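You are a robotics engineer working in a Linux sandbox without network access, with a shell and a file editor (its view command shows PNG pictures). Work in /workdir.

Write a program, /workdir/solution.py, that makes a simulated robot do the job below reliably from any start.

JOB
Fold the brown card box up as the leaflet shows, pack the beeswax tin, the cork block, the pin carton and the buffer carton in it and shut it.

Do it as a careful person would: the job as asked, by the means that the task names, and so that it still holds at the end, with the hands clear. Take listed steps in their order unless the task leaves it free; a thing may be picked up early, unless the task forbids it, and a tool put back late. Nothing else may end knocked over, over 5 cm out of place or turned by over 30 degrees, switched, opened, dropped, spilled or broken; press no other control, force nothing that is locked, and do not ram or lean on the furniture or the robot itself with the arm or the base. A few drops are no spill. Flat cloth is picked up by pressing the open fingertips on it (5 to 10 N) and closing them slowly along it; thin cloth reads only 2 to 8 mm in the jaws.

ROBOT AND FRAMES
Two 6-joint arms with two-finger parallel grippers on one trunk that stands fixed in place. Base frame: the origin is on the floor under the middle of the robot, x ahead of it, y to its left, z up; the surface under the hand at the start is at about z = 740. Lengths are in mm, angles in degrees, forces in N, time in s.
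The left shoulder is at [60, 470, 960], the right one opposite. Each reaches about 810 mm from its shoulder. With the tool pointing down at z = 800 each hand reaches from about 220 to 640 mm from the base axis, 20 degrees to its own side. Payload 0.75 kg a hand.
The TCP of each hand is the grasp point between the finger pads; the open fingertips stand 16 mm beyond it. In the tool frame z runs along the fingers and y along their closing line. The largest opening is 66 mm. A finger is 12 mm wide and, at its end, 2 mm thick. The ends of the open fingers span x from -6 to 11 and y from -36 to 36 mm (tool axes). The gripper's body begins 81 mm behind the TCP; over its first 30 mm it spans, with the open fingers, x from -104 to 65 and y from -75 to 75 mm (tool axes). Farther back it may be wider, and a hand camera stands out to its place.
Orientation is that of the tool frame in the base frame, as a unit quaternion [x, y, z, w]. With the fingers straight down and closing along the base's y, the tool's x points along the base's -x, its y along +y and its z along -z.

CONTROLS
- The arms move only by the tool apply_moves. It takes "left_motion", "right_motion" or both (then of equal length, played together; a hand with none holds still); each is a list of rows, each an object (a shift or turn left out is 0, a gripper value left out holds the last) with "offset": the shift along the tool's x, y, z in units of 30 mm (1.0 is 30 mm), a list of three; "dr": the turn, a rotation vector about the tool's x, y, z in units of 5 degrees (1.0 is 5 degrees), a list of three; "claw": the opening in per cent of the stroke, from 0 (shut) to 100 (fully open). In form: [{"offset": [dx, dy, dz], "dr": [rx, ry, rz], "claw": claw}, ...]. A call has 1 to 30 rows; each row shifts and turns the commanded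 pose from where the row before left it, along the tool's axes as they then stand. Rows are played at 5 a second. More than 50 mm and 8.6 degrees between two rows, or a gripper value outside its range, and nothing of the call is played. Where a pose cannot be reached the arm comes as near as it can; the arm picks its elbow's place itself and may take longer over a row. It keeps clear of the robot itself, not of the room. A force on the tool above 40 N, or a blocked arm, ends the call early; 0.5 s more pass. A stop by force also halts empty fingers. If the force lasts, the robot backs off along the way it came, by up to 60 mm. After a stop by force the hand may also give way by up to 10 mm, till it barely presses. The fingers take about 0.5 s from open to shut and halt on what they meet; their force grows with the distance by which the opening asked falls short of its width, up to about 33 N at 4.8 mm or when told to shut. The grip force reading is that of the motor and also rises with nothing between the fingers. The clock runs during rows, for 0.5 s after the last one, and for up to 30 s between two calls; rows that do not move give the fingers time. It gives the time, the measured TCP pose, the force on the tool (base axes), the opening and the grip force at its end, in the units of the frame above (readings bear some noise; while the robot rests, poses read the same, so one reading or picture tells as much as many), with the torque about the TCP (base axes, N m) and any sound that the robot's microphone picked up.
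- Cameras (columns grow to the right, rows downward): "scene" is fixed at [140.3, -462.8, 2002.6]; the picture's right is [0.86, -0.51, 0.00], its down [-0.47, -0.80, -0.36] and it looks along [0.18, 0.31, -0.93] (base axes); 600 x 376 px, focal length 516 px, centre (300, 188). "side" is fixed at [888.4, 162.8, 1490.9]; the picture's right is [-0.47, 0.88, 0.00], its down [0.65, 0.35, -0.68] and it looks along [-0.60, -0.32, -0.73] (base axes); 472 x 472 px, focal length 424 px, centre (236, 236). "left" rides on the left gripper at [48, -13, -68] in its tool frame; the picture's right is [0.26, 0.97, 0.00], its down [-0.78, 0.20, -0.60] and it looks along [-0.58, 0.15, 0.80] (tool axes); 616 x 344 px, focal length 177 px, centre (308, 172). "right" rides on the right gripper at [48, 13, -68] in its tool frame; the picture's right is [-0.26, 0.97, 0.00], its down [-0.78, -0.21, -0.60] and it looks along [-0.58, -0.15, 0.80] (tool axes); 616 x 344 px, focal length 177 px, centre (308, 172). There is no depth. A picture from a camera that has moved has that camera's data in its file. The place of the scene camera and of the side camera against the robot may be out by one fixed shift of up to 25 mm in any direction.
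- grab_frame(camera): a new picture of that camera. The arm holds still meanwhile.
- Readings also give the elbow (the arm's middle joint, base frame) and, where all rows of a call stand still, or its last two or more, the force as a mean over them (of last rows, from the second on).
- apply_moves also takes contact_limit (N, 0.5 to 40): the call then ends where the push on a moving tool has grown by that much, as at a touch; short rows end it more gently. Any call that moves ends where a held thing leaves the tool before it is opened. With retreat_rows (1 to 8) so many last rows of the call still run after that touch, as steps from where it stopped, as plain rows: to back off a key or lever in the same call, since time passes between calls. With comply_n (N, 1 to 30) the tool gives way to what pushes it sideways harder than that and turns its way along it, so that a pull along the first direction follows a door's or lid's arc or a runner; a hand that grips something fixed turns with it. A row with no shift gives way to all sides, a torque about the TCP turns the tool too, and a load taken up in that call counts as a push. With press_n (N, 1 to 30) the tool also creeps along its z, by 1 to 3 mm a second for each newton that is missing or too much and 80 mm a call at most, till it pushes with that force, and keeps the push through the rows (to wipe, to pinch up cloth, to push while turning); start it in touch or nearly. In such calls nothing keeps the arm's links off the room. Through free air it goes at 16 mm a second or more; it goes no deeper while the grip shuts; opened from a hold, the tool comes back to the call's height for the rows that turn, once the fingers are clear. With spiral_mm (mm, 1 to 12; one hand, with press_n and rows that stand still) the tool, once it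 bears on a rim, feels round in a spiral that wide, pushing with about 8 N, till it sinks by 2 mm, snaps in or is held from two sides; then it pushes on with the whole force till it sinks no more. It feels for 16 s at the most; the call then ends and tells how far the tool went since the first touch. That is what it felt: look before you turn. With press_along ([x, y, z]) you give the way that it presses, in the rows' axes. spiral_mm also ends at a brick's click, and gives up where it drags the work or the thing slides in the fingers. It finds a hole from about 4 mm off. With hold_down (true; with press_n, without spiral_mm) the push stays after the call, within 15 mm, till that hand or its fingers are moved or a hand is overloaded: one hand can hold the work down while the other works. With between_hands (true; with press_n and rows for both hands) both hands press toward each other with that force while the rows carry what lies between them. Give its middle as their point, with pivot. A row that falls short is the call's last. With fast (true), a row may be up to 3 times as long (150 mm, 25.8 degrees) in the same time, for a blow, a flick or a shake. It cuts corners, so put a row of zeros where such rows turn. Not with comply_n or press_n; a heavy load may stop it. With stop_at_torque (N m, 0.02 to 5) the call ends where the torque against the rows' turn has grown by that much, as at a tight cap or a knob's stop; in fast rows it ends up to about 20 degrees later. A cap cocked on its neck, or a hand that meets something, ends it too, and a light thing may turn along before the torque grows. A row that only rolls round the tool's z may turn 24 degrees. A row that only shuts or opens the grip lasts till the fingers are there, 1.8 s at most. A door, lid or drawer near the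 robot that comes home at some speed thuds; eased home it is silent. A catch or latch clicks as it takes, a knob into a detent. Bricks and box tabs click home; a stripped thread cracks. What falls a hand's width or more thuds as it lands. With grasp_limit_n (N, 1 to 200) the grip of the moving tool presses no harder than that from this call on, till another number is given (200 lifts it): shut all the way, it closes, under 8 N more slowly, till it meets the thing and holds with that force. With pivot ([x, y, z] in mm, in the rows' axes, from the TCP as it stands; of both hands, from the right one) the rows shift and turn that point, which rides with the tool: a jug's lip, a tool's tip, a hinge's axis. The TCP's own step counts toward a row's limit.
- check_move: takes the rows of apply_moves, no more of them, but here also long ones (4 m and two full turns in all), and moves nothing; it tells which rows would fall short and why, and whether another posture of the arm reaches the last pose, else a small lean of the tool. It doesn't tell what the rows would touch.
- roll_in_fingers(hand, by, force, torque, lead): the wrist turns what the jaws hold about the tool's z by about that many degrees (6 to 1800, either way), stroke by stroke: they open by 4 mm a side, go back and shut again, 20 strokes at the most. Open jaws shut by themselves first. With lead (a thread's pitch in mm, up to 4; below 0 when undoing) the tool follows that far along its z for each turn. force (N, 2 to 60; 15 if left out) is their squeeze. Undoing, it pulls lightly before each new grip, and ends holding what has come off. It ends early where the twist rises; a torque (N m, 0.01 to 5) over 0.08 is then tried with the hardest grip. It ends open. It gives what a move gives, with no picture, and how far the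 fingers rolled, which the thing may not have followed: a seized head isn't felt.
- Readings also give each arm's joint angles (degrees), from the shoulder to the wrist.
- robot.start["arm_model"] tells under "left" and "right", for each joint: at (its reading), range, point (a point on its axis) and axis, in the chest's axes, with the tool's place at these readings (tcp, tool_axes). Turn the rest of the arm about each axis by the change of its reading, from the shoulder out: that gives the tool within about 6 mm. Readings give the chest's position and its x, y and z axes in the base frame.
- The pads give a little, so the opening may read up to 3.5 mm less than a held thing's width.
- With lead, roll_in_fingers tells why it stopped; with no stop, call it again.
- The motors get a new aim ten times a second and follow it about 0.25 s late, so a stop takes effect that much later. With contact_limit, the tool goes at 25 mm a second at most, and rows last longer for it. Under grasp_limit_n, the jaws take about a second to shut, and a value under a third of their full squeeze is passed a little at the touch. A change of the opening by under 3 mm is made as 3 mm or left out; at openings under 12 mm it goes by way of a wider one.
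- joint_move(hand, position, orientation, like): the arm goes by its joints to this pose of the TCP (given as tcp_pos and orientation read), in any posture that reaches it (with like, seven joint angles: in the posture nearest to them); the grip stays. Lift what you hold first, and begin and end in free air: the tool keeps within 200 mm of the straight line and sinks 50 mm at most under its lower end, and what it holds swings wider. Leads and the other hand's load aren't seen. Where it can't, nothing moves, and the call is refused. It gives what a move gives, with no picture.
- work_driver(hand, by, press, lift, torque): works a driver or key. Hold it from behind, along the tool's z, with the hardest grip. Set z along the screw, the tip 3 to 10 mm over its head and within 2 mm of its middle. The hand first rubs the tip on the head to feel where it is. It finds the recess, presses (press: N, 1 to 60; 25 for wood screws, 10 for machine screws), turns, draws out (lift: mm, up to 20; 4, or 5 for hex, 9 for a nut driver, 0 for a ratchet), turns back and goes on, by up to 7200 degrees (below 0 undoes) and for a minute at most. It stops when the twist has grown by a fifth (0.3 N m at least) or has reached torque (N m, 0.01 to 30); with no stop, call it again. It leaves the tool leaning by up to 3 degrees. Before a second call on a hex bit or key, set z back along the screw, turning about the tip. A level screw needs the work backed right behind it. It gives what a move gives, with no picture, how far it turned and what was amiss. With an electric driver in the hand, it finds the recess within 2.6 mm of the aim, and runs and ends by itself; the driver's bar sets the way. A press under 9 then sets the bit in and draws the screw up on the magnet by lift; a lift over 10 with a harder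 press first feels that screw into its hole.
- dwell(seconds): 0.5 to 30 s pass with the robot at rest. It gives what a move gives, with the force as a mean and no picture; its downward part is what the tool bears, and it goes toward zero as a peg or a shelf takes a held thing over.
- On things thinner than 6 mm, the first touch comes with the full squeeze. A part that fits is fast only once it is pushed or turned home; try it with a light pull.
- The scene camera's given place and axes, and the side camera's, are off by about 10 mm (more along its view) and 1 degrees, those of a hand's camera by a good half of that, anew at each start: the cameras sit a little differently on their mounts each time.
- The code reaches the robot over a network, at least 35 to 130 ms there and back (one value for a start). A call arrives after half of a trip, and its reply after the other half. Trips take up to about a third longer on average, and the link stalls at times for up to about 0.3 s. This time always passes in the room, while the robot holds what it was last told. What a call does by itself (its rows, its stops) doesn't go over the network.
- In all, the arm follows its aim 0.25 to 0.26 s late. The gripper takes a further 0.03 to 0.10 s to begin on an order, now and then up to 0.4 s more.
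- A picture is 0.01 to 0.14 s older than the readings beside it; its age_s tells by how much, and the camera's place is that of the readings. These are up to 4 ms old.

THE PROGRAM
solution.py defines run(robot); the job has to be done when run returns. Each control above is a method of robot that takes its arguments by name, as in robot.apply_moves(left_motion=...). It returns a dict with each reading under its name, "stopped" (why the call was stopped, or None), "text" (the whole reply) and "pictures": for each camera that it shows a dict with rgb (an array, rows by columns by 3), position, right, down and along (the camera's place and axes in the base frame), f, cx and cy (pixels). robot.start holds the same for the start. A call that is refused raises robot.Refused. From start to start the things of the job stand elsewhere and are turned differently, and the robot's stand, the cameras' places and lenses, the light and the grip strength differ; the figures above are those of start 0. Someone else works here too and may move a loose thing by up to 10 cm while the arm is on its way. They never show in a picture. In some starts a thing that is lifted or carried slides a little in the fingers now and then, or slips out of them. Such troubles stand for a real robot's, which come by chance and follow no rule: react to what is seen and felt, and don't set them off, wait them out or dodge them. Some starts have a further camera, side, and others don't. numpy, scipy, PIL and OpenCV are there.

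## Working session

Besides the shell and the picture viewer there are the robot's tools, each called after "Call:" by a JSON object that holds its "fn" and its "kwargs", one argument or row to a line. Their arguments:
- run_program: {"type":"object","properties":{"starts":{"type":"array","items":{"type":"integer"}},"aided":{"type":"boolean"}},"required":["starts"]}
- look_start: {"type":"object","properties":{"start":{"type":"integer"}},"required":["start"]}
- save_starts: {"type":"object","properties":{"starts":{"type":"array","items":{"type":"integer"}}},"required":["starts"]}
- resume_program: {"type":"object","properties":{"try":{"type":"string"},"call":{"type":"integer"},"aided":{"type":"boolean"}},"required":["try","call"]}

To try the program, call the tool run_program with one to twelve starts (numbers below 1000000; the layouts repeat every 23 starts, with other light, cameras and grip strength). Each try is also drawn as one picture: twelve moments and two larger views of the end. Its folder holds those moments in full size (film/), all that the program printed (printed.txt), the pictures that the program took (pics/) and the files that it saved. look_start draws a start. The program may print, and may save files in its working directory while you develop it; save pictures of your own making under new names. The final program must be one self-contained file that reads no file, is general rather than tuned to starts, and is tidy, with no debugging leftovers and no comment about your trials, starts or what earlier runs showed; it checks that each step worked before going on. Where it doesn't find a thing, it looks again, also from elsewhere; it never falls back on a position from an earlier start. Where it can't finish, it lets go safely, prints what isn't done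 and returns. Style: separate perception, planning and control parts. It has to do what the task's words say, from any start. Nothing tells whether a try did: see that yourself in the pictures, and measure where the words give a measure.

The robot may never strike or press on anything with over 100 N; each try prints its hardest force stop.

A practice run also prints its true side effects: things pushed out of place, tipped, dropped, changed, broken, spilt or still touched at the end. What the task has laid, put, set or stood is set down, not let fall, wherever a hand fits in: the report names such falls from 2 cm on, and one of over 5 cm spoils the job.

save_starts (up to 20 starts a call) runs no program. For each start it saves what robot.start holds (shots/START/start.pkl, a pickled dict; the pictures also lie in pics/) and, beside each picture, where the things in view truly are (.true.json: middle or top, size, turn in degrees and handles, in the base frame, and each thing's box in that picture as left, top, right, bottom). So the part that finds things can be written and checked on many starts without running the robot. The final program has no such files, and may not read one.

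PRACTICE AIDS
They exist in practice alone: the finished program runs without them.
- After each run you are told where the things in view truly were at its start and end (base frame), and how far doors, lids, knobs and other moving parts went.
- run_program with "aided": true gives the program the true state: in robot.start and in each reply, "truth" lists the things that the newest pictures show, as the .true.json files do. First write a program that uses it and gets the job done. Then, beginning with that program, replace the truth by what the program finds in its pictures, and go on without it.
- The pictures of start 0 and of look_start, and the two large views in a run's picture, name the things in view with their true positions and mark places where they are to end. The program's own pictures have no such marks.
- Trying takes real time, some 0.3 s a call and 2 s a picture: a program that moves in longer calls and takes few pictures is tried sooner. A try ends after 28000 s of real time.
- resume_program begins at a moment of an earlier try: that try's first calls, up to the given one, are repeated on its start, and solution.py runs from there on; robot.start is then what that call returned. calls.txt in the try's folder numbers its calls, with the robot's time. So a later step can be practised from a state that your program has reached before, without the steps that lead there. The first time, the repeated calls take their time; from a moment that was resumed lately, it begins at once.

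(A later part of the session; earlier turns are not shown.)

Call:
{"fn": "run_program", "kwargs": {
  "starts": [23,29,31,33,34,35,36,37],
  "aided": true
}}

```text
start 23: the program ran to its end; ended at 1247 s after 459 calls; force stops 0; side effects: none; picture: runs/088_start23/film.png
truly, at the start (base frame, mm): brown card box middle [328.0, -99.0, 741.0], turned -83.0 degrees; beeswax tin middle [407.0, 185.0, 758.0], turned -88.0 degrees; brown card box inside top [329.0, -99.0, 743.0], turned -83.0 degrees; cork block middle [324.0, 183.0, 758.0], turned -80.0 degrees; pin carton middle [322.0, -381.0, 758.0], turned 95.0 degrees; buffer carton middle [404.0, -366.0, 758.0], turned 106.0 degrees; brown card box right back ear middle [424.0, -216.0, 741.0], turned to 0.0 degrees (shut 90.0, open 0.0); spare goods board middle [369.0, -373.0, 744.0], turned 100.0 degrees; brown card box right lid wing middle [504.0, -197.0, 741.0], turned to 0.0 degrees (shut 90.0, open 0.0); brown card box left side middle [313.0, 29.0, 741.0], turned to 0.0 degrees (shut 90.0, open 0.0); brown card box left back ear middle [395.0, 38.0, 741.0], turned to 0.0 degrees (shut 90.0, open 0.0); brown card box right side middle [342.0, -226.0, 741.0], turned to 0.0 degrees (shut 90.0, open 0.0); brown card box left lid wing middle [477.0, 37.0, 741.0], turned to 0.0 degrees (shut 90.0, open 0.0); brown card box left front ear middle [228.0, 19.0, 741.0], turned to -0.0 degrees (shut 90.0, open 0.0); brown card box back wall middle [410.0, -89.0, 741.0], turned to -0.0 degrees (shut 90.0, open 0.0); finish goods board middle [359.0, 184.0, 744.0], turned -88.0 degrees
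truly, at the end (base frame, mm): brown card box middle [345.0, -44.0, 741.0], turned -89.0 degrees; beeswax tin middle [347.0, 22.0, 752.0], turned -138.0 degrees; brown card box inside top [347.0, -44.0, 743.0], turned -89.0 degrees; cork block middle [329.0, -38.0, 752.0], turned -90.0 degrees; pin carton middle [381.0, -50.0, 752.0], turned 91.0 degrees; buffer carton middle [329.0, -107.0, 752.0], turned 91.0 degrees; brown card box right lid wing middle [352.0, -142.0, 766.0], turned to 100.8 degrees (shut 90.0, open 0.0); brown card box right side middle [347.0, -150.0, 763.0], turned to 89.7 degrees (shut 90.0, open 0.0); brown card box left lid wing middle [348.0, 55.0, 766.0], turned to 102.7 degrees (shut 90.0, open 0.0); brown card box left side middle [343.0, 63.0, 763.0], turned to 89.7 degrees (shut 90.0, open 0.0); brown card box right back ear middle [405.0, -125.0, 763.0], turned to 89.3 degrees (shut 90.0, open 0.0); brown card box left back ear middle [402.0, 40.0, 763.0], turned to 89.3 degrees (shut 90.0, open 0.0); brown card box left front ear middle [285.0, 35.0, 763.0], turned to 89.5 degrees (shut 90.0, open 0.0); brown card box lid middle [352.0, -43.0, 782.0], turned to 95.4 degrees (shut 90.0, open 0.0); finish goods board middle [359.0, 184.0, 744.0], turned -88.0 degrees; brown card box wall top middle [286.0, -45.0, 785.0], turned to 83.9 degrees (shut 90.0, open 0.0)
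truly, parts that move: brown card box right back ear turns from 90 (shut) to 0 (open) degrees: 0 at the start, -43.6 to 145.8 on the way, 89.3 at the end; brown card box right lid wing turns from 90 (shut) to 0 (open) degrees: 0 at the start, 0 to 169.1 on the way, 100.8 at the end; brown card box left side turns from 90 (shut) to 0 (open) degrees: 0 at the start, 0 to 147.2 on the way, 89.7 at the end; brown card box left back ear turns from 90 (shut) to 0 (open) degrees: 0 at the start, -31.2 to 147.8 on the way, 89.3 at the end; brown card box right side turns from 90 (shut) to 0 (open) degrees: 0 at the start, 0 to 150.1 on the way, 89.7 at the end; brown card box left lid wing turns from 90 (shut) to 0 (open) degrees: 0 at the start, 0 to 172 on the way, 102.7 at the end; brown card box left front ear turns from 90 (shut) to 0 (open) degrees: -0 at the start, -31.3 to 146.2 on the way, 89.5 at the end; brown card box back wall turns from 90 (shut) to 0 (open) degrees: -0 at the start, -0.1 to 91.8 on the way, 87.3 at the end

start 29: the program ran to its end; ended at 1244 s after 463 calls; force stops 0; side effects: none; picture: runs/088_start29/film.png
truly, at the start (base frame, mm): brown card box middle [269.0, -83.0, 741.0], turned -101.0 degrees; beeswax tin middle [417.0, 142.0, 758.0], turned -144.0 degrees; brown card box inside top [271.0, -83.0, 743.0], turned -101.0 degrees; cork block middle [368.0, 209.0, 758.0], turned -136.0 degrees; pin carton middle [347.0, -349.0, 758.0], turned -49.0 degrees; buffer carton middle [290.0, -409.0, 758.0], turned -38.0 degrees; brown card box left back ear middle [374.0, 27.0, 741.0], turned to 0.0 degrees (shut 90.0, open 0.0); brown card box left side middle [293.0, 43.0, 741.0], turned to 0.0 degrees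 (shut 90.0, open 0.0); spare goods board middle [314.0, -383.0, 744.0], turned -44.0 degrees; finish goods board middle [389.0, 181.0, 744.0], turned -144.0 degrees; brown card box left lid wing middle [452.0, 2.0, 741.0], turned to 0.0 degrees (shut 90.0, open 0.0); brown card box left front ear middle [209.0, 58.0, 741.0], turned to -0.0 degrees (shut 90.0, open 0.0); brown card box right lid wing middle [408.0, -229.0, 741.0], turned to 0.0 degrees (shut 90.0, open 0.0); brown card box right back ear middle [327.0, -224.0, 741.0], turned to 0.0 degrees (shut 90.0, open 0.0); brown card box back wall middle [351.0, -99.0, 741.0], turned to -0.0 degrees (shut 90.0, open 0.0); brown card box right side middle [245.0, -209.0, 741.0], turned to 0.0 degrees (shut 90.0, open 0.0)
truly, at the end (base frame, mm): brown card box middle [351.0, -82.0, 741.0], turned -95.0 degrees; beeswax tin middle [359.0, -15.0, 752.0], turned 164.0 degrees; brown card box inside top [353.0, -82.0, 743.0], turned -95.0 degrees; cork block middle [335.0, -75.0, 752.0], turned 83.0 degrees; pin carton middle [387.0, -92.0, 752.0], turned 85.0 degrees; buffer carton middle [333.0, -149.0, 752.0], turned 87.0 degrees; brown card box right lid wing middle [347.0, -182.0, 766.0], turned to 96.4 degrees (shut 90.0, open 0.0); brown card box right side middle [342.0, -188.0, 763.0], turned to 89.6 degrees (shut 90.0, open 0.0); brown card box left lid wing middle [365.0, 17.0, 766.0], turned to 97.4 degrees (shut 90.0, open 0.0); brown card box left side middle [361.0, 24.0, 763.0], turned to 89.6 degrees (shut 90.0, open 0.0); brown card box right back ear middle [402.0, -169.0, 763.0], turned to 89.5 degrees (shut 90.0, open 0.0); brown card box left back ear middle [417.0, -5.0, 763.0], turned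 to 89.3 degrees (shut 90.0, open 0.0); brown card box left front ear middle [300.0, 2.0, 763.0], turned to 89.5 degrees (shut 90.0, open 0.0); brown card box right front ear middle [286.0, -156.0, 763.0], turned to 89.5 degrees (shut 90.0, open 0.0); brown card box lid middle [358.0, -83.0, 782.0], turned to 95.2 degrees (shut 90.0, open 0.0); brown card box wall top middle [293.0, -77.0, 785.0], turned to 80.8 degrees (shut 90.0, open 0.0)
truly, parts that move: brown card box left back ear turns from 90 (shut) to 0 (open) degrees: 0 at the start, -47.3 to 145.6 on the way, 89.3 at the end; brown card box left side turns from 90 (shut) to 0 (open) degrees: 0 at the start, 0 to 151.1 on the way, 89.6 at the end; brown card box left lid wing turns from 90 (shut) to 0 (open) degrees: 0 at the start, 0 to 163 on the way, 97.4 at the end; brown card box left front ear turns from 90 (shut) to 0 (open) degrees: -0 at the start, -47.3 to 145.9 on the way, 89.5 at the end; brown card box right lid wing turns from 90 (shut) to 0 (open) degrees: 0 at the start, 0 to 162.2 on the way, 96.4 at the end; brown card box right back ear turns from 90 (shut) to 0 (open) degrees: 0 at the start, -27.9 to 147.1 on the way, 89.5 at the end; brown card box back wall turns from 90 (shut) to 0 (open) degrees: -0 at the start, -1.5 to 91.5 on the way, 87.3 at the end; brown card box right side turns from 90 (shut) to 0 (open) degrees: 0 at the start, 0 to 146.1 on the way, 89.6 at the end

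start 31: the program ran to its end; ended at 1186 s after 418 calls; force stops 0; side effects: none; picture: runs/088_start31/film.png
truly, at the start (base frame, mm): brown card box middle [290.0, 7.0, 741.0], turned -103.0 degrees; beeswax tin middle [427.0, 248.0, 758.0], turned -124.0 degrees; brown card box inside top [292.0, 7.0, 743.0], turned -103.0 degrees; cork block middle [358.0, 295.0, 758.0], turned -116.0 degrees; pin carton middle [462.0, -275.0, 758.0], turned -110.0 degrees; buffer carton middle [382.0, -253.0, 758.0], turned -99.0 degrees; brown card box left side middle [319.0, 132.0, 741.0], turned to 0.0 degrees (shut 90.0, open 0.0); brown card box left back ear middle [400.0, 113.0, 741.0], turned to 0.0 degrees (shut 90.0, open 0.0); spare goods board middle [415.0, -262.0, 744.0], turned -105.0 degrees; brown card box right lid wing middle [423.0, -145.0, 741.0], turned to 0.0 degrees (shut 90.0, open 0.0); brown card box left front ear middle [236.0, 151.0, 741.0], turned to -0.0 degrees (shut 90.0, open 0.0); brown card box right back ear middle [342.0, -136.0, 741.0], turned to 0.0 degrees (shut 90.0, open 0.0); finish goods board middle [387.0, 275.0, 744.0], turned -124.0 degrees; brown card box back wall middle [371.0, -12.0, 741.0], turned to -0.0 degrees (shut 90.0, open 0.0); brown card box left lid wing middle [477.0, 84.0, 741.0], turned to 0.0 degrees (shut 90.0, open 0.0); brown card box front wall middle [209.0, 26.0, 741.0], turned to -0.0 degrees (shut 90.0, open 0.0)
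truly, at the end (base frame, mm): brown card box middle [345.0, -8.0, 741.0], turned -88.0 degrees; beeswax tin middle [344.0, 58.0, 752.0], turned 179.0 degrees; brown card box inside top [347.0, -8.0, 743.0], turned -88.0 degrees; cork block middle [329.0, -4.0, 752.0], turned -88.0 degrees; pin carton middle [381.0, -14.0, 752.0], turned -88.0 degrees; buffer carton middle [335.0, -74.0, 752.0], turned -89.0 degrees; brown card box right lid wing middle [354.0, -107.0, 766.0], turned to 98.6 degrees (shut 90.0, open 0.0); brown card box right side middle [349.0, -114.0, 763.0], turned to 89.7 degrees (shut 90.0, open 0.0); brown card box left lid wing middle [346.0, 91.0, 766.0], turned to 100.4 degrees (shut 90.0, open 0.0); brown card box left side middle [341.0, 99.0, 763.0], turned to 89.7 degrees (shut 90.0, open 0.0); brown card box right back ear middle [407.0, -88.0, 763.0], turned to 89.3 degrees (shut 90.0, open 0.0); brown card box left back ear middle [400.0, 76.0, 763.0], turned to 89.3 degrees (shut 90.0, open 0.0); brown card box right front ear middle [290.0, -90.0, 763.0], turned to 89.5 degrees (shut 90.0, open 0.0); brown card box left front ear middle [284.0, 69.0, 763.0], turned to 89.5 degrees (shut 90.0, open 0.0); brown card box lid middle [352.0, -8.0, 782.0], turned to 95.5 degrees (shut 90.0, open 0.0); spare goods board middle [413.0, -261.0, 744.0], turned -105.0 degrees
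truly, parts that move: brown card box left side turns from 90 (shut) to 0 (open) degrees: 0 at the start, 0 to 150.2 on the way, 89.7 at the end; brown card box left back ear turns from 90 (shut) to 0 (open) degrees: 0 at the start, -43.7 to 146.5 on the way, 89.3 at the end; brown card box right lid wing turns from 90 (shut) to 0 (open) degrees: 0 at the start, 0 to 165.7 on the way, 98.6 at the end; brown card box left front ear turns from 90 (shut) to 0 (open) degrees: -0 at the start, -43.7 to 145.9 on the way, 89.5 at the end; brown card box right back ear turns from 90 (shut) to 0 (open) degrees: 0 at the start, -33.6 to 147 on the way, 89.3 at the end; brown card box back wall turns from 90 (shut) to 0 (open) degrees: -0 at the start, -0.3 to 91.9 on the way, 87.3 at the end; brown card box left lid wing turns from 90 (shut) to 0 (open) degrees: 0 at the start, 0 to 168.7 on the way, 100.4 at the end; brown card box front wall turns from 90 (shut) to 0 (open) degrees: -0 at the start, -0 to 90.7 on the way, 89.3 at the end

start 33: the program ran to its end; ended at 1184 s after 427 calls; force stops 0; side effects: none; picture: runs/088_start33/film.png
truly, at the start (base frame, mm): brown card box middle [280.0, -71.0, 741.0], turned -64.0 degrees; beeswax tin middle [388.0, 239.0, 758.0], turned 116.0 degrees; brown card box inside top [281.0, -70.0, 743.0], turned -64.0 degrees; cork block middle [462.0, 276.0, 758.0], turned 124.0 degrees; pin carton middle [439.0, -334.0, 758.0], turned -77.0 degrees; buffer carton middle [360.0, -359.0, 758.0], turned -66.0 degrees; spare goods board middle [393.0, -348.0, 744.0], turned -72.0 degrees; brown card box left lid wing middle [376.0, 107.0, 741.0], turned to 0.0 degrees (shut 90.0, open 0.0); brown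 card box left back ear middle [298.0, 81.0, 741.0], turned to 0.0 degrees (shut 90.0, open 0.0); brown card box lid middle [425.0, 0.0, 741.0], turned to -0.0 degrees (shut 90.0, open 0.0); brown card box back wall middle [355.0, -34.0, 741.0], turned to -0.0 degrees (shut 90.0, open 0.0); brown card box left side middle [224.0, 45.0, 741.0], turned to 0.0 degrees (shut 90.0, open 0.0); brown card box right back ear middle [410.0, -149.0, 741.0], turned to 0.0 degrees (shut 90.0, open 0.0); brown card box right side middle [336.0, -186.0, 741.0], turned to 0.0 degrees (shut 90.0, open 0.0); brown card box lid flap middle [491.0, 32.0, 741.0], turned to 0.0 degrees (shut 90.0, open 0.0); brown card box right front ear middle [259.0, -223.0, 741.0], turned to -0.0 degrees (shut 90.0, open 0.0)
truly, at the end (base frame, mm): brown card box middle [358.0, -36.0, 741.0], turned -93.0 degrees; beeswax tin middle [362.0, 32.0, 752.0], turned 59.0 degrees; brown card box inside top [359.0, -36.0, 743.0], turned -93.0 degrees; cork block middle [343.0, -30.0, 752.0], turned 85.0 degrees; pin carton middle [393.0, -45.0, 752.0], turned -93.0 degrees; buffer carton middle [342.0, -101.0, 752.0], turned 87.0 degrees; brown card box right lid wing middle [358.0, -136.0, 768.0], turned to 97.0 degrees (shut 90.0, open 0.0); brown card box right side middle [353.0, -142.0, 763.0], turned to 89.2 degrees (shut 90.0, open 0.0); brown card box left lid wing middle [367.0, 64.0, 768.0], turned to 97.7 degrees (shut 90.0, open 0.0); brown card box left side middle [363.0, 71.0, 763.0], turned to 89.2 degrees (shut 90.0, open 0.0); brown card box right back ear middle [412.0, -121.0, 763.0], turned to 89.3 degrees (shut 90.0, open 0.0); brown card box left back ear middle [420.0, 44.0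, 763.0], turned to 89.3 degrees (shut 90.0, open 0.0); brown card box right front ear middle [296.0, -113.0, 763.0], turned to 89.5 degrees (shut 90.0, open 0.0); brown card box left front ear middle [303.0, 46.0, 763.0], turned to 89.5 degrees (shut 90.0, open 0.0); brown card box lid middle [365.0, -36.0, 784.0], turned to 93.7 degrees (shut 90.0, open 0.0); brown card box wall top middle [299.0, -33.0, 785.0], turned to 84.4 degrees (shut 90.0, open 0.0)
truly, parts that move: brown card box left lid wing turns from 90 (shut) to 0 (open) degrees: 0 at the start, 0 to 164.3 on the way, 97.7 at the end; brown card box left back ear turns from 90 (shut) to 0 (open) degrees: 0 at the start, -48.2 to 148.1 on the way, 89.3 at the end; brown card box lid turns from 90 (shut) to 0 (open) degrees: -0 at the start, -0.8 to 93.7 on the way, 93.7 at the end; brown card box back wall turns from 90 (shut) to 0 (open) degrees: -0 at the start, -0.2 to 91.8 on the way, 87.1 at the end; brown card box left side turns from 90 (shut) to 0 (open) degrees: 0 at the start, 0 to 151.4 on the way, 89.2 at the end; brown card box right back ear turns from 90 (shut) to 0 (open) degrees: 0 at the start, -43.4 to 148.2 on the way, 89.3 at the end; brown card box right side turns from 90 (shut) to 0 (open) degrees: 0 at the start, 0 to 150.1 on the way, 89.2 at the end; brown card box lid flap turns from 90 (shut) to 0 (open) degrees: 0 at the start, 0 to 110.1 on the way, 86 at the end

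start 34: the program ran to its end; ended at 1277 s after 486 calls; force stops 0; side effects: none; picture: runs/088_start34/film.png
truly, at the start (base frame, mm): brown card box middle [370.0, 13.0, 741.0], turned -67.0 degrees; beeswax tin middle [566.0, 365.0, 758.0], turned -45.0 degrees; brown card box inside top [372.0, 13.0, 743.0], turned -67.0 degrees; cork block middle [507.0, 307.0, 758.0], turned -37.0 degrees; pin carton middle [487.0, -202.0, 758.0], turned 35.0 degrees; buffer carton middle [540.0, -266.0, 758.0], turned 46.0 degrees; brown card box right front ear middle [342.0, -139.0, 741.0], turned to -0.0 degrees (shut 90.0, open 0.0); brown card box right side middle [420.0, -105.0, 741.0], turned to 0.0 degrees (shut 90.0, open 0.0); spare goods board middle [518.0, -239.0, 744.0], turned 40.0 degrees; brown card box right back ear middle [496.0, -73.0, 741.0], turned to 0.0 degrees (shut 90.0, open 0.0); brown card box front wall middle [294.0, -20.0, 741.0], turned to -0.0 degrees (shut 90.0, open 0.0); brown card box left back ear middle [396.0, 163.0, 741.0], turned to 0.0 degrees (shut 90.0, open 0.0); brown card box wall top middle [271.0, -30.0, 741.0], turned to -0.0 degrees (shut 90.0, open 0.0); brown card box inner wall middle [248.0, -39.0, 741.0], turned to -0.0 degrees (shut 90.0, open 0.0); brown card box left side middle [320.0, 131.0, 741.0], turned to 0.0 degrees (shut 90.0, open 0.0); brown card box right lid wing middle [567.0, -31.0, 741.0], turned to 0.0 degrees (shut 90.0, open 0.0)
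truly, at the end (base frame, mm): brown card box middle [353.0, 14.0, 741.0], turned -84.0 degrees; beeswax tin middle [348.0, 83.0, 752.0], turned -118.0 degrees; brown card box inside top [354.0, 15.0, 743.0], turned -84.0 degrees; cork block middle [337.0, 23.0, 752.0], turned -86.0 degrees; pin carton middle [389.0, 11.0, 752.0], turned 96.0 degrees; buffer carton middle [344.0, -54.0, 752.0], turned 96.0 degrees; brown card box right lid wing middle [368.0, -84.0, 766.0], turned to 98.1 degrees (shut 90.0, open 0.0); brown card box right side middle [364.0, -92.0, 763.0], turned to 89.6 degrees (shut 90.0, open 0.0); brown card box left lid wing middle [347.0, 114.0, 766.0], turned to 97.0 degrees (shut 90.0, open 0.0); brown card box left side middle [341.0, 120.0, 763.0], turned to 89.6 degrees (shut 90.0, open 0.0); brown card box left back ear middle [402.0, 102.0, 763.0], turned to 89.3 degrees (shut 90.0, open 0.0); brown card box right back ear middle [420.0, -61.0, 763.0], turned to 89.3 degrees (shut 90.0, open 0.0); brown card box right front ear middle [303.0, -71.0, 763.0], turned to 89.5 degrees (shut 90.0, open 0.0); brown card box left front ear middle [286.0, 87.0, 763.0], turned to 89.5 degrees (shut 90.0, open 0.0); brown card box lid middle [360.0, 15.0, 782.0], turned to 95.2 degrees (shut 90.0, open 0.0); brown card box wall top middle [294.0, 8.0, 785.0], turned to 80.6 degrees (shut 90.0, open 0.0)
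truly, parts that move: brown card box right front ear turns from 90 (shut) to 0 (open) degrees: -0 at the start, -28.7 to 145.8 on the way, 89.5 at the end; brown card box right side turns from 90 (shut) to 0 (open) degrees: 0 at the start, 0 to 146.7 on the way, 89.6 at the end; brown card box right back ear turns from 90 (shut) to 0 (open) degrees: 0 at the start, -28.7 to 148.4 on the way, 89.3 at the end; brown card box front wall turns from 90 (shut) to 0 (open) degrees: -0 at the start, -0 to 90.7 on the way, 89.4 at the end; brown card box left back ear turns from 90 (shut) to 0 (open) degrees: 0 at the start, -39.7 to 144.7 on the way, 89.3 at the end; brown card box wall top turns from 90 (shut) to 0 (open) degrees: -0 at the start, -0 to 98.3 on the way, 80.6 at the end; brown card box inner wall turns from 90 (shut) to 0 (open) degrees: -0 at the start, -0 to 108.8 on the way, 98.3 at the end; brown card box left side turns from 90 (shut) to 0 (open) degrees: 0 at the start, 0 to 149.2 on the way, 89.6 at the end

start 35: the program ran to its end; ended at 1225 s after 463 calls; force stops 0; side effects: none; picture: runs/088_start35/film.png
truly, at the start (base frame, mm): brown card box middle [367.0, -39.0, 741.0], turned -112.0 degrees; beeswax tin middle [404.0, 274.0, 758.0], turned 63.0 degrees; brown card box inside top [368.0, -40.0, 743.0], turned -112.0 degrees; cork block middle [478.0, 236.0, 758.0], turned 71.0 degrees; pin carton middle [390.0, -289.0, 758.0], turned -49.0 degrees; buffer carton middle [332.0, -349.0, 758.0], turned -38.0 degrees; brown card box left front ear middle [334.0, 111.0, 741.0], turned to -0.0 degrees (shut 90.0, open 0.0); brown card box left side middle [414.0, 80.0, 741.0], turned to 0.0 degrees (shut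 90.0, open 0.0); brown card box wall top middle [266.0, 1.0, 741.0], turned to -0.0 degrees (shut 90.0, open 0.0); brown card box front wall middle [289.0, -8.0, 741.0], turned to -0.0 degrees (shut 90.0, open 0.0); brown card box inner wall middle [243.0, 10.0, 741.0], turned to -0.0 degrees (shut 90.0, open 0.0); finish goods board middle [447.0, 252.0, 744.0], turned 63.0 degrees; brown card box left back ear middle [490.0, 49.0, 741.0], turned to 0.0 degrees (shut 90.0, open 0.0); brown card box back wall middle [444.0, -70.0, 741.0], turned to -0.0 degrees (shut 90.0, open 0.0); brown card box right back ear middle [396.0, -188.0, 741.0], turned to 0.0 degrees (shut 90.0, open 0.0); brown card box right side middle [319.0, -158.0, 741.0], turned to 0.0 degrees (shut 90.0, open 0.0)
truly, at the end (base frame, mm): brown card box middle [348.0, -44.0, 741.0], turned -89.0 degrees; beeswax tin middle [348.0, 24.0, 752.0], turned 3.0 degrees; brown card box inside top [350.0, -44.0, 743.0], turned -89.0 degrees; cork block middle [333.0, -36.0, 752.0], turned 89.0 degrees; pin carton middle [385.0, -47.0, 752.0], turned 90.0 degrees; buffer carton middle [338.0, -104.0, 752.0], turned 90.0 degrees; brown card box right lid wing middle [355.0, -144.0, 766.0], turned to 96.1 degrees (shut 90.0, open 0.0); brown card box right side middle [350.0, -150.0, 763.0], turned to 89.6 degrees (shut 90.0, open 0.0); brown card box left lid wing middle [352.0, 56.0, 766.0], turned to 100.5 degrees (shut 90.0, open 0.0); brown card box left side middle [347.0, 63.0, 763.0], turned to 89.6 degrees (shut 90.0, open 0.0); brown card box right back ear middle [408.0, -125.0, 763.0], turned to 89.4 degrees (shut 90.0, open 0.0); brown card box left back ear middle [406.0, 39.0, 763.0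], turned to 89.3 degrees (shut 90.0, open 0.0); brown card box right front ear middle [291.0, -124.0, 763.0], turned to 89.5 degrees (shut 90.0, open 0.0); brown card box left front ear middle [289.0, 35.0, 763.0], turned to 89.5 degrees (shut 90.0, open 0.0); brown card box lid middle [355.0, -43.0, 782.0], turned to 95.2 degrees (shut 90.0, open 0.0); brown card box wall top middle [290.0, -44.0, 785.0], turned to 81.0 degrees (shut 90.0, open 0.0)
truly, parts that move: brown card box left front ear turns from 90 (shut) to 0 (open) degrees: -0 at the start, -42.2 to 145.7 on the way, 89.5 at the end; brown card box left side turns from 90 (shut) to 0 (open) degrees: 0 at the start, 0 to 149.8 on the way, 89.6 at the end; brown card box wall top turns from 90 (shut) to 0 (open) degrees: -0 at the start, -0 to 98 on the way, 81 at the end; brown card box front wall turns from 90 (shut) to 0 (open) degrees: -0 at the start, -0 to 90.7 on the way, 89.4 at the end; brown card box inner wall turns from 90 (shut) to 0 (open) degrees: -0 at the start, -0 to 112.5 on the way, 97.9 at the end; brown card box left back ear turns from 90 (shut) to 0 (open) degrees: 0 at the start, -42.1 to 146.4 on the way, 89.3 at the end; brown card box back wall turns from 90 (shut) to 0 (open) degrees: -0 at the start, -0.3 to 91.8 on the way, 87.3 at the end; brown card box right back ear turns from 90 (shut) to 0 (open) degrees: 0 at the start, -39.3 to 144.8 on the way, 89.4 at the end

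start 36: the program ran to its end; ended at 1236 s after 449 calls; force stops 0; side effects: none; picture: runs/088_start36/film.png
truly, at the start (base frame, mm): brown card box middle [313.0, -140.0, 742.0], turned -60.0 degrees; beeswax tin middle [459.0, 142.0, 758.0], turned -103.0 degrees; brown card box inside top [314.0, -139.0, 743.0], turned -60.0 degrees; cork block middle [378.0, 161.0, 758.0], turned -95.0 degrees; pin carton middle [290.0, -377.0, 758.0], turned 73.0 degrees; buffer carton middle [371.0, -395.0, 758.0], turned 84.0 degrees; brown card box left lid wing middle [397.0, 43.0, 741.0], turned to 0.0 degrees (shut 90.0, open 0.0); brown card box left back ear middle [321.0, 12.0, 742.0], turned to 0.0 degrees (shut 90.0, open 0.0); finish goods board middle [412.0, 153.0, 744.0], turned -103.0 degrees; brown card box left side middle [249.0, -29.0, 742.0], turned to -0.0 degrees (shut 90.0, open 0.0); brown card box lid middle [453.0, -60.0, 742.0], turned to -0.0 degrees (shut 90.0, open 0.0); brown card box back wall middle [385.0, -99.0, 742.0], turned to -0.0 degrees (shut 90.0, open 0.0); brown card box right side middle [376.0, -252.0, 742.0], turned to -0.0 degrees (shut 90.0, open 0.0); brown card box right front ear middle [302.0, -294.0, 741.0], turned to -0.0 degrees (shut 90.0, open 0.0); brown card box lid flap middle [516.0, -24.0, 742.0], turned to 0.0 degrees (shut 90.0, open 0.0); spare goods board middle [337.0, -388.0, 745.0], turned 78.0 degrees
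truly, at the end (base frame, mm): brown card box middle [345.0, -83.0, 741.0], turned -92.0 degrees; beeswax tin middle [347.0, -15.0, 752.0], turned -157.0 degrees; brown card box inside top [347.0, -83.0, 743.0], turned -92.0 degrees; cork block middle [330.0, -78.0, 752.0], turned -95.0 degrees; pin carton middle [379.0, -94.0, 752.0], turned 88.0 degrees; buffer carton middle [330.0, -149.0, 752.0], turned 89.0 degrees; brown card box right lid wing middle [348.0, -183.0, 766.0], turned to 98.9 degrees (shut 90.0, open 0.0); brown card box right side middle [342.0, -189.0, 763.0], turned to 89.6 degrees (shut 90.0, open 0.0); brown card box left lid wing middle [353.0, 17.0, 766.0], turned to 95.3 degrees (shut 90.0, open 0.0); brown card box left side middle [348.0, 24.0, 763.0], turned to 89.6 degrees (shut 90.0, open 0.0); brown card box right back ear middle [402.0, -167.0, 763.0], turned to 89.3 degrees (shut 90.0, open 0.0); brown card box left back ear middle [406.0, -2.0, 763.0], turned to 89.3 degrees (shut 90.0, open 0.0); brown card box right front ear middle [285.0, -161.0, 763.0], turned to 89.5 degrees (shut 90.0, open 0.0); brown card box left front ear middle [289.0, -2.0, 763.0], turned to 89.5 degrees (shut 90.0, open 0.0); brown card box lid middle [352.0, -83.0, 782.0], turned to 95.3 degrees (shut 90.0, open 0.0); finish goods board middle [412.0, 153.0, 744.0], turned -103.0 degrees
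truly, parts that move: brown card box left lid wing turns from 90 (shut) to 0 (open) degrees: 0 at the start, 0 to 159.9 on the way, 95.3 at the end; brown card box left back ear turns from 90 (shut) to 0 (open) degrees: 0 at the start, -29.8 to 147.2 on the way, 89.3 at the end; brown card box left side turns from 90 (shut) to 0 (open) degrees: -0 at the start, -0 to 147 on the way, 89.6 at the end; brown card box lid turns from 90 (shut) to 0 (open) degrees: -0 at the start, -0.8 to 95.3 on the way, 95.3 at the end; brown card box back wall turns from 90 (shut) to 0 (open) degrees: -0 at the start, -0.3 to 91.9 on the way, 87.3 at the end; brown card box right side turns from 90 (shut) to 0 (open) degrees: -0 at the start, -0 to 152 on the way, 89.6 at the end; brown card box right front ear turns from 90 (shut) to 0 (open) degrees: -0 at the start, -50.5 to 145.4 on the way, 89.5 at the end; brown card box lid flap turns from 90 (shut) to 0 (open) degrees: 0 at the start, 0 to 109 on the way, 84.3 at the end

start 37: the program ran to its end; ended at 1183 s after 444 calls; force stops 0; side effects: none; picture: runs/088_start37/film.png
truly, at the start (base frame, mm): brown card box middle [322.0, -124.0, 741.0], turned -82.0 degrees; beeswax tin middle [354.0, 260.0, 758.0], turned 2.0 degrees; brown card box inside top [324.0, -123.0, 743.0], turned -82.0 degrees; cork block middle [356.0, 177.0, 758.0], turned 10.0 degrees; pin carton middle [450.0, -346.0, 758.0], turned -77.0 degrees; buffer carton middle [371.0, -372.0, 758.0], turned -66.0 degrees; brown card box right side middle [340.0, -250.0, 741.0], turned to 0.0 degrees (shut 90.0, open 0.0); spare goods board middle [404.0, -361.0, 744.0], turned -72.0 degrees; brown card box right back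 ear middle [422.0, -239.0, 741.0], turned to 0.0 degrees (shut 90.0, open 0.0); brown card box right front ear middle [255.0, -262.0, 741.0], turned to -0.0 degrees (shut 90.0, open 0.0); brown card box right lid wing middle [501.0, -218.0, 741.0], turned to 0.0 degrees (shut 90.0, open 0.0); brown card box back wall middle [405.0, -112.0, 741.0], turned to -0.0 degrees (shut 90.0, open 0.0); brown card box left side middle [305.0, 3.0, 741.0], turned to 0.0 degrees (shut 90.0, open 0.0); brown card box front wall middle [240.0, -135.0, 741.0], turned to -0.0 degrees (shut 90.0, open 0.0); brown card box left front ear middle [220.0, -8.0, 741.0], turned to -0.0 degrees (shut 90.0, open 0.0); brown card box lid middle [482.0, -101.0, 741.0], turned to -0.0 degrees (shut 90.0, open 0.0)
truly, at the end (base frame, mm): brown card box middle [350.0, -102.0, 741.0], turned -92.0 degrees; beeswax tin middle [351.0, -35.0, 752.0], turned -55.0 degrees; brown card box inside top [351.0, -102.0, 743.0], turned -92.0 degrees; cork block middle [335.0, -96.0, 752.0], turned -92.0 degrees; pin carton middle [383.0, -111.0, 752.0], turned -92.0 degrees; buffer carton middle [335.0, -166.0, 752.0], turned 88.0 degrees; brown card box right lid wing middle [352.0, -202.0, 766.0], turned to 98.1 degrees (shut 90.0, open 0.0); brown card box right side middle [346.0, -208.0, 763.0], turned to 89.7 degrees (shut 90.0, open 0.0); brown card box left lid wing middle [358.0, -2.0, 766.0], turned to 98.8 degrees (shut 90.0, open 0.0); brown card box left side middle [353.0, 5.0, 763.0], turned to 89.7 degrees (shut 90.0, open 0.0); brown card box right back ear middle [406.0, -186.0, 763.0], turned to 89.3 degrees (shut 90.0, open 0.0); brown card box left back ear middle [411.0, -21.0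, 763.0], turned to 89.3 degrees (shut 90.0, open 0.0); brown card box right front ear middle [289.0, -179.0, 763.0], turned to 89.5 degrees (shut 90.0, open 0.0); brown card box left front ear middle [294.0, -20.0, 763.0], turned to 89.5 degrees (shut 90.0, open 0.0); brown card box lid middle [357.0, -102.0, 782.0], turned to 95.6 degrees (shut 90.0, open 0.0); brown card box wall top middle [291.0, -100.0, 785.0], turned to 87.7 degrees (shut 90.0, open 0.0)
truly, parts that move: brown card box right side turns from 90 (shut) to 0 (open) degrees: 0 at the start, 0 to 151.5 on the way, 89.7 at the end; brown card box right back ear turns from 90 (shut) to 0 (open) degrees: 0 at the start, -48.6 to 146.4 on the way, 89.3 at the end; brown card box right front ear turns from 90 (shut) to 0 (open) degrees: -0 at the start, -48.6 to 145.4 on the way, 89.5 at the end; brown card box right lid wing turns from 90 (shut) to 0 (open) degrees: 0 at the start, 0 to 164.4 on the way, 98.1 at the end; brown card box back wall turns from 90 (shut) to 0 (open) degrees: -0 at the start, -0.1 to 92.1 on the way, 87.3 at the end; brown card box left side turns from 90 (shut) to 0 (open) degrees: 0 at the start, 0 to 149.1 on the way, 89.7 at the end; brown card box front wall turns from 90 (shut) to 0 (open) degrees: -0 at the start, -0 to 90.8 on the way, 89.3 at the end; brown card box left front ear turns from 90 (shut) to 0 (open) degrees: -0 at the start, -39.4 to 146.4 on the way, 89.5 at the end
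```

```bash
cd /workdir && ./S 088 "FAILED\|CRASH\|REFUSED\|PRINT" 160 | head -60; cat B; wc -l src/*.py
```

```text
##### 088_start23
##### 088_start29
##### 088_start31
##### 088_start33
##### 088_start34
##### 088_start35
##### 088_start36
##### 088_start37
#!/bin/bash
# build the self-contained solution.py
cd /workdir && python3 - <<'P'
import glob,re
parts=[open('src/head.txt').read()]
for i,f in enumerate(sorted(glob.glob('src/p[0-8]_*.py'))):
    s=re.sub(r'^from p\d_\w+ import \*\n\n','',open(f).read())
    parts.append(s.rstrip('\n')+'\n'+('\n\n' if i<8 else ''))
open('solution.py','w').write(''.join(parts))
P
python3 -c "import ast;ast.parse(open('/workdir/solution.py').read())" && wc -l /workdir/solution.py
   55 src/p0_base.py
  205 src/p1_model.py
  581 src/p2_see.py
  260 src/p3_control.py
  244 src/p4_plan.py
  355 src/p5_fold.py
  143 src/p6_pack.py
  101 src/p7_shut.py
  111 src/p8_job.py
 2055 total
```

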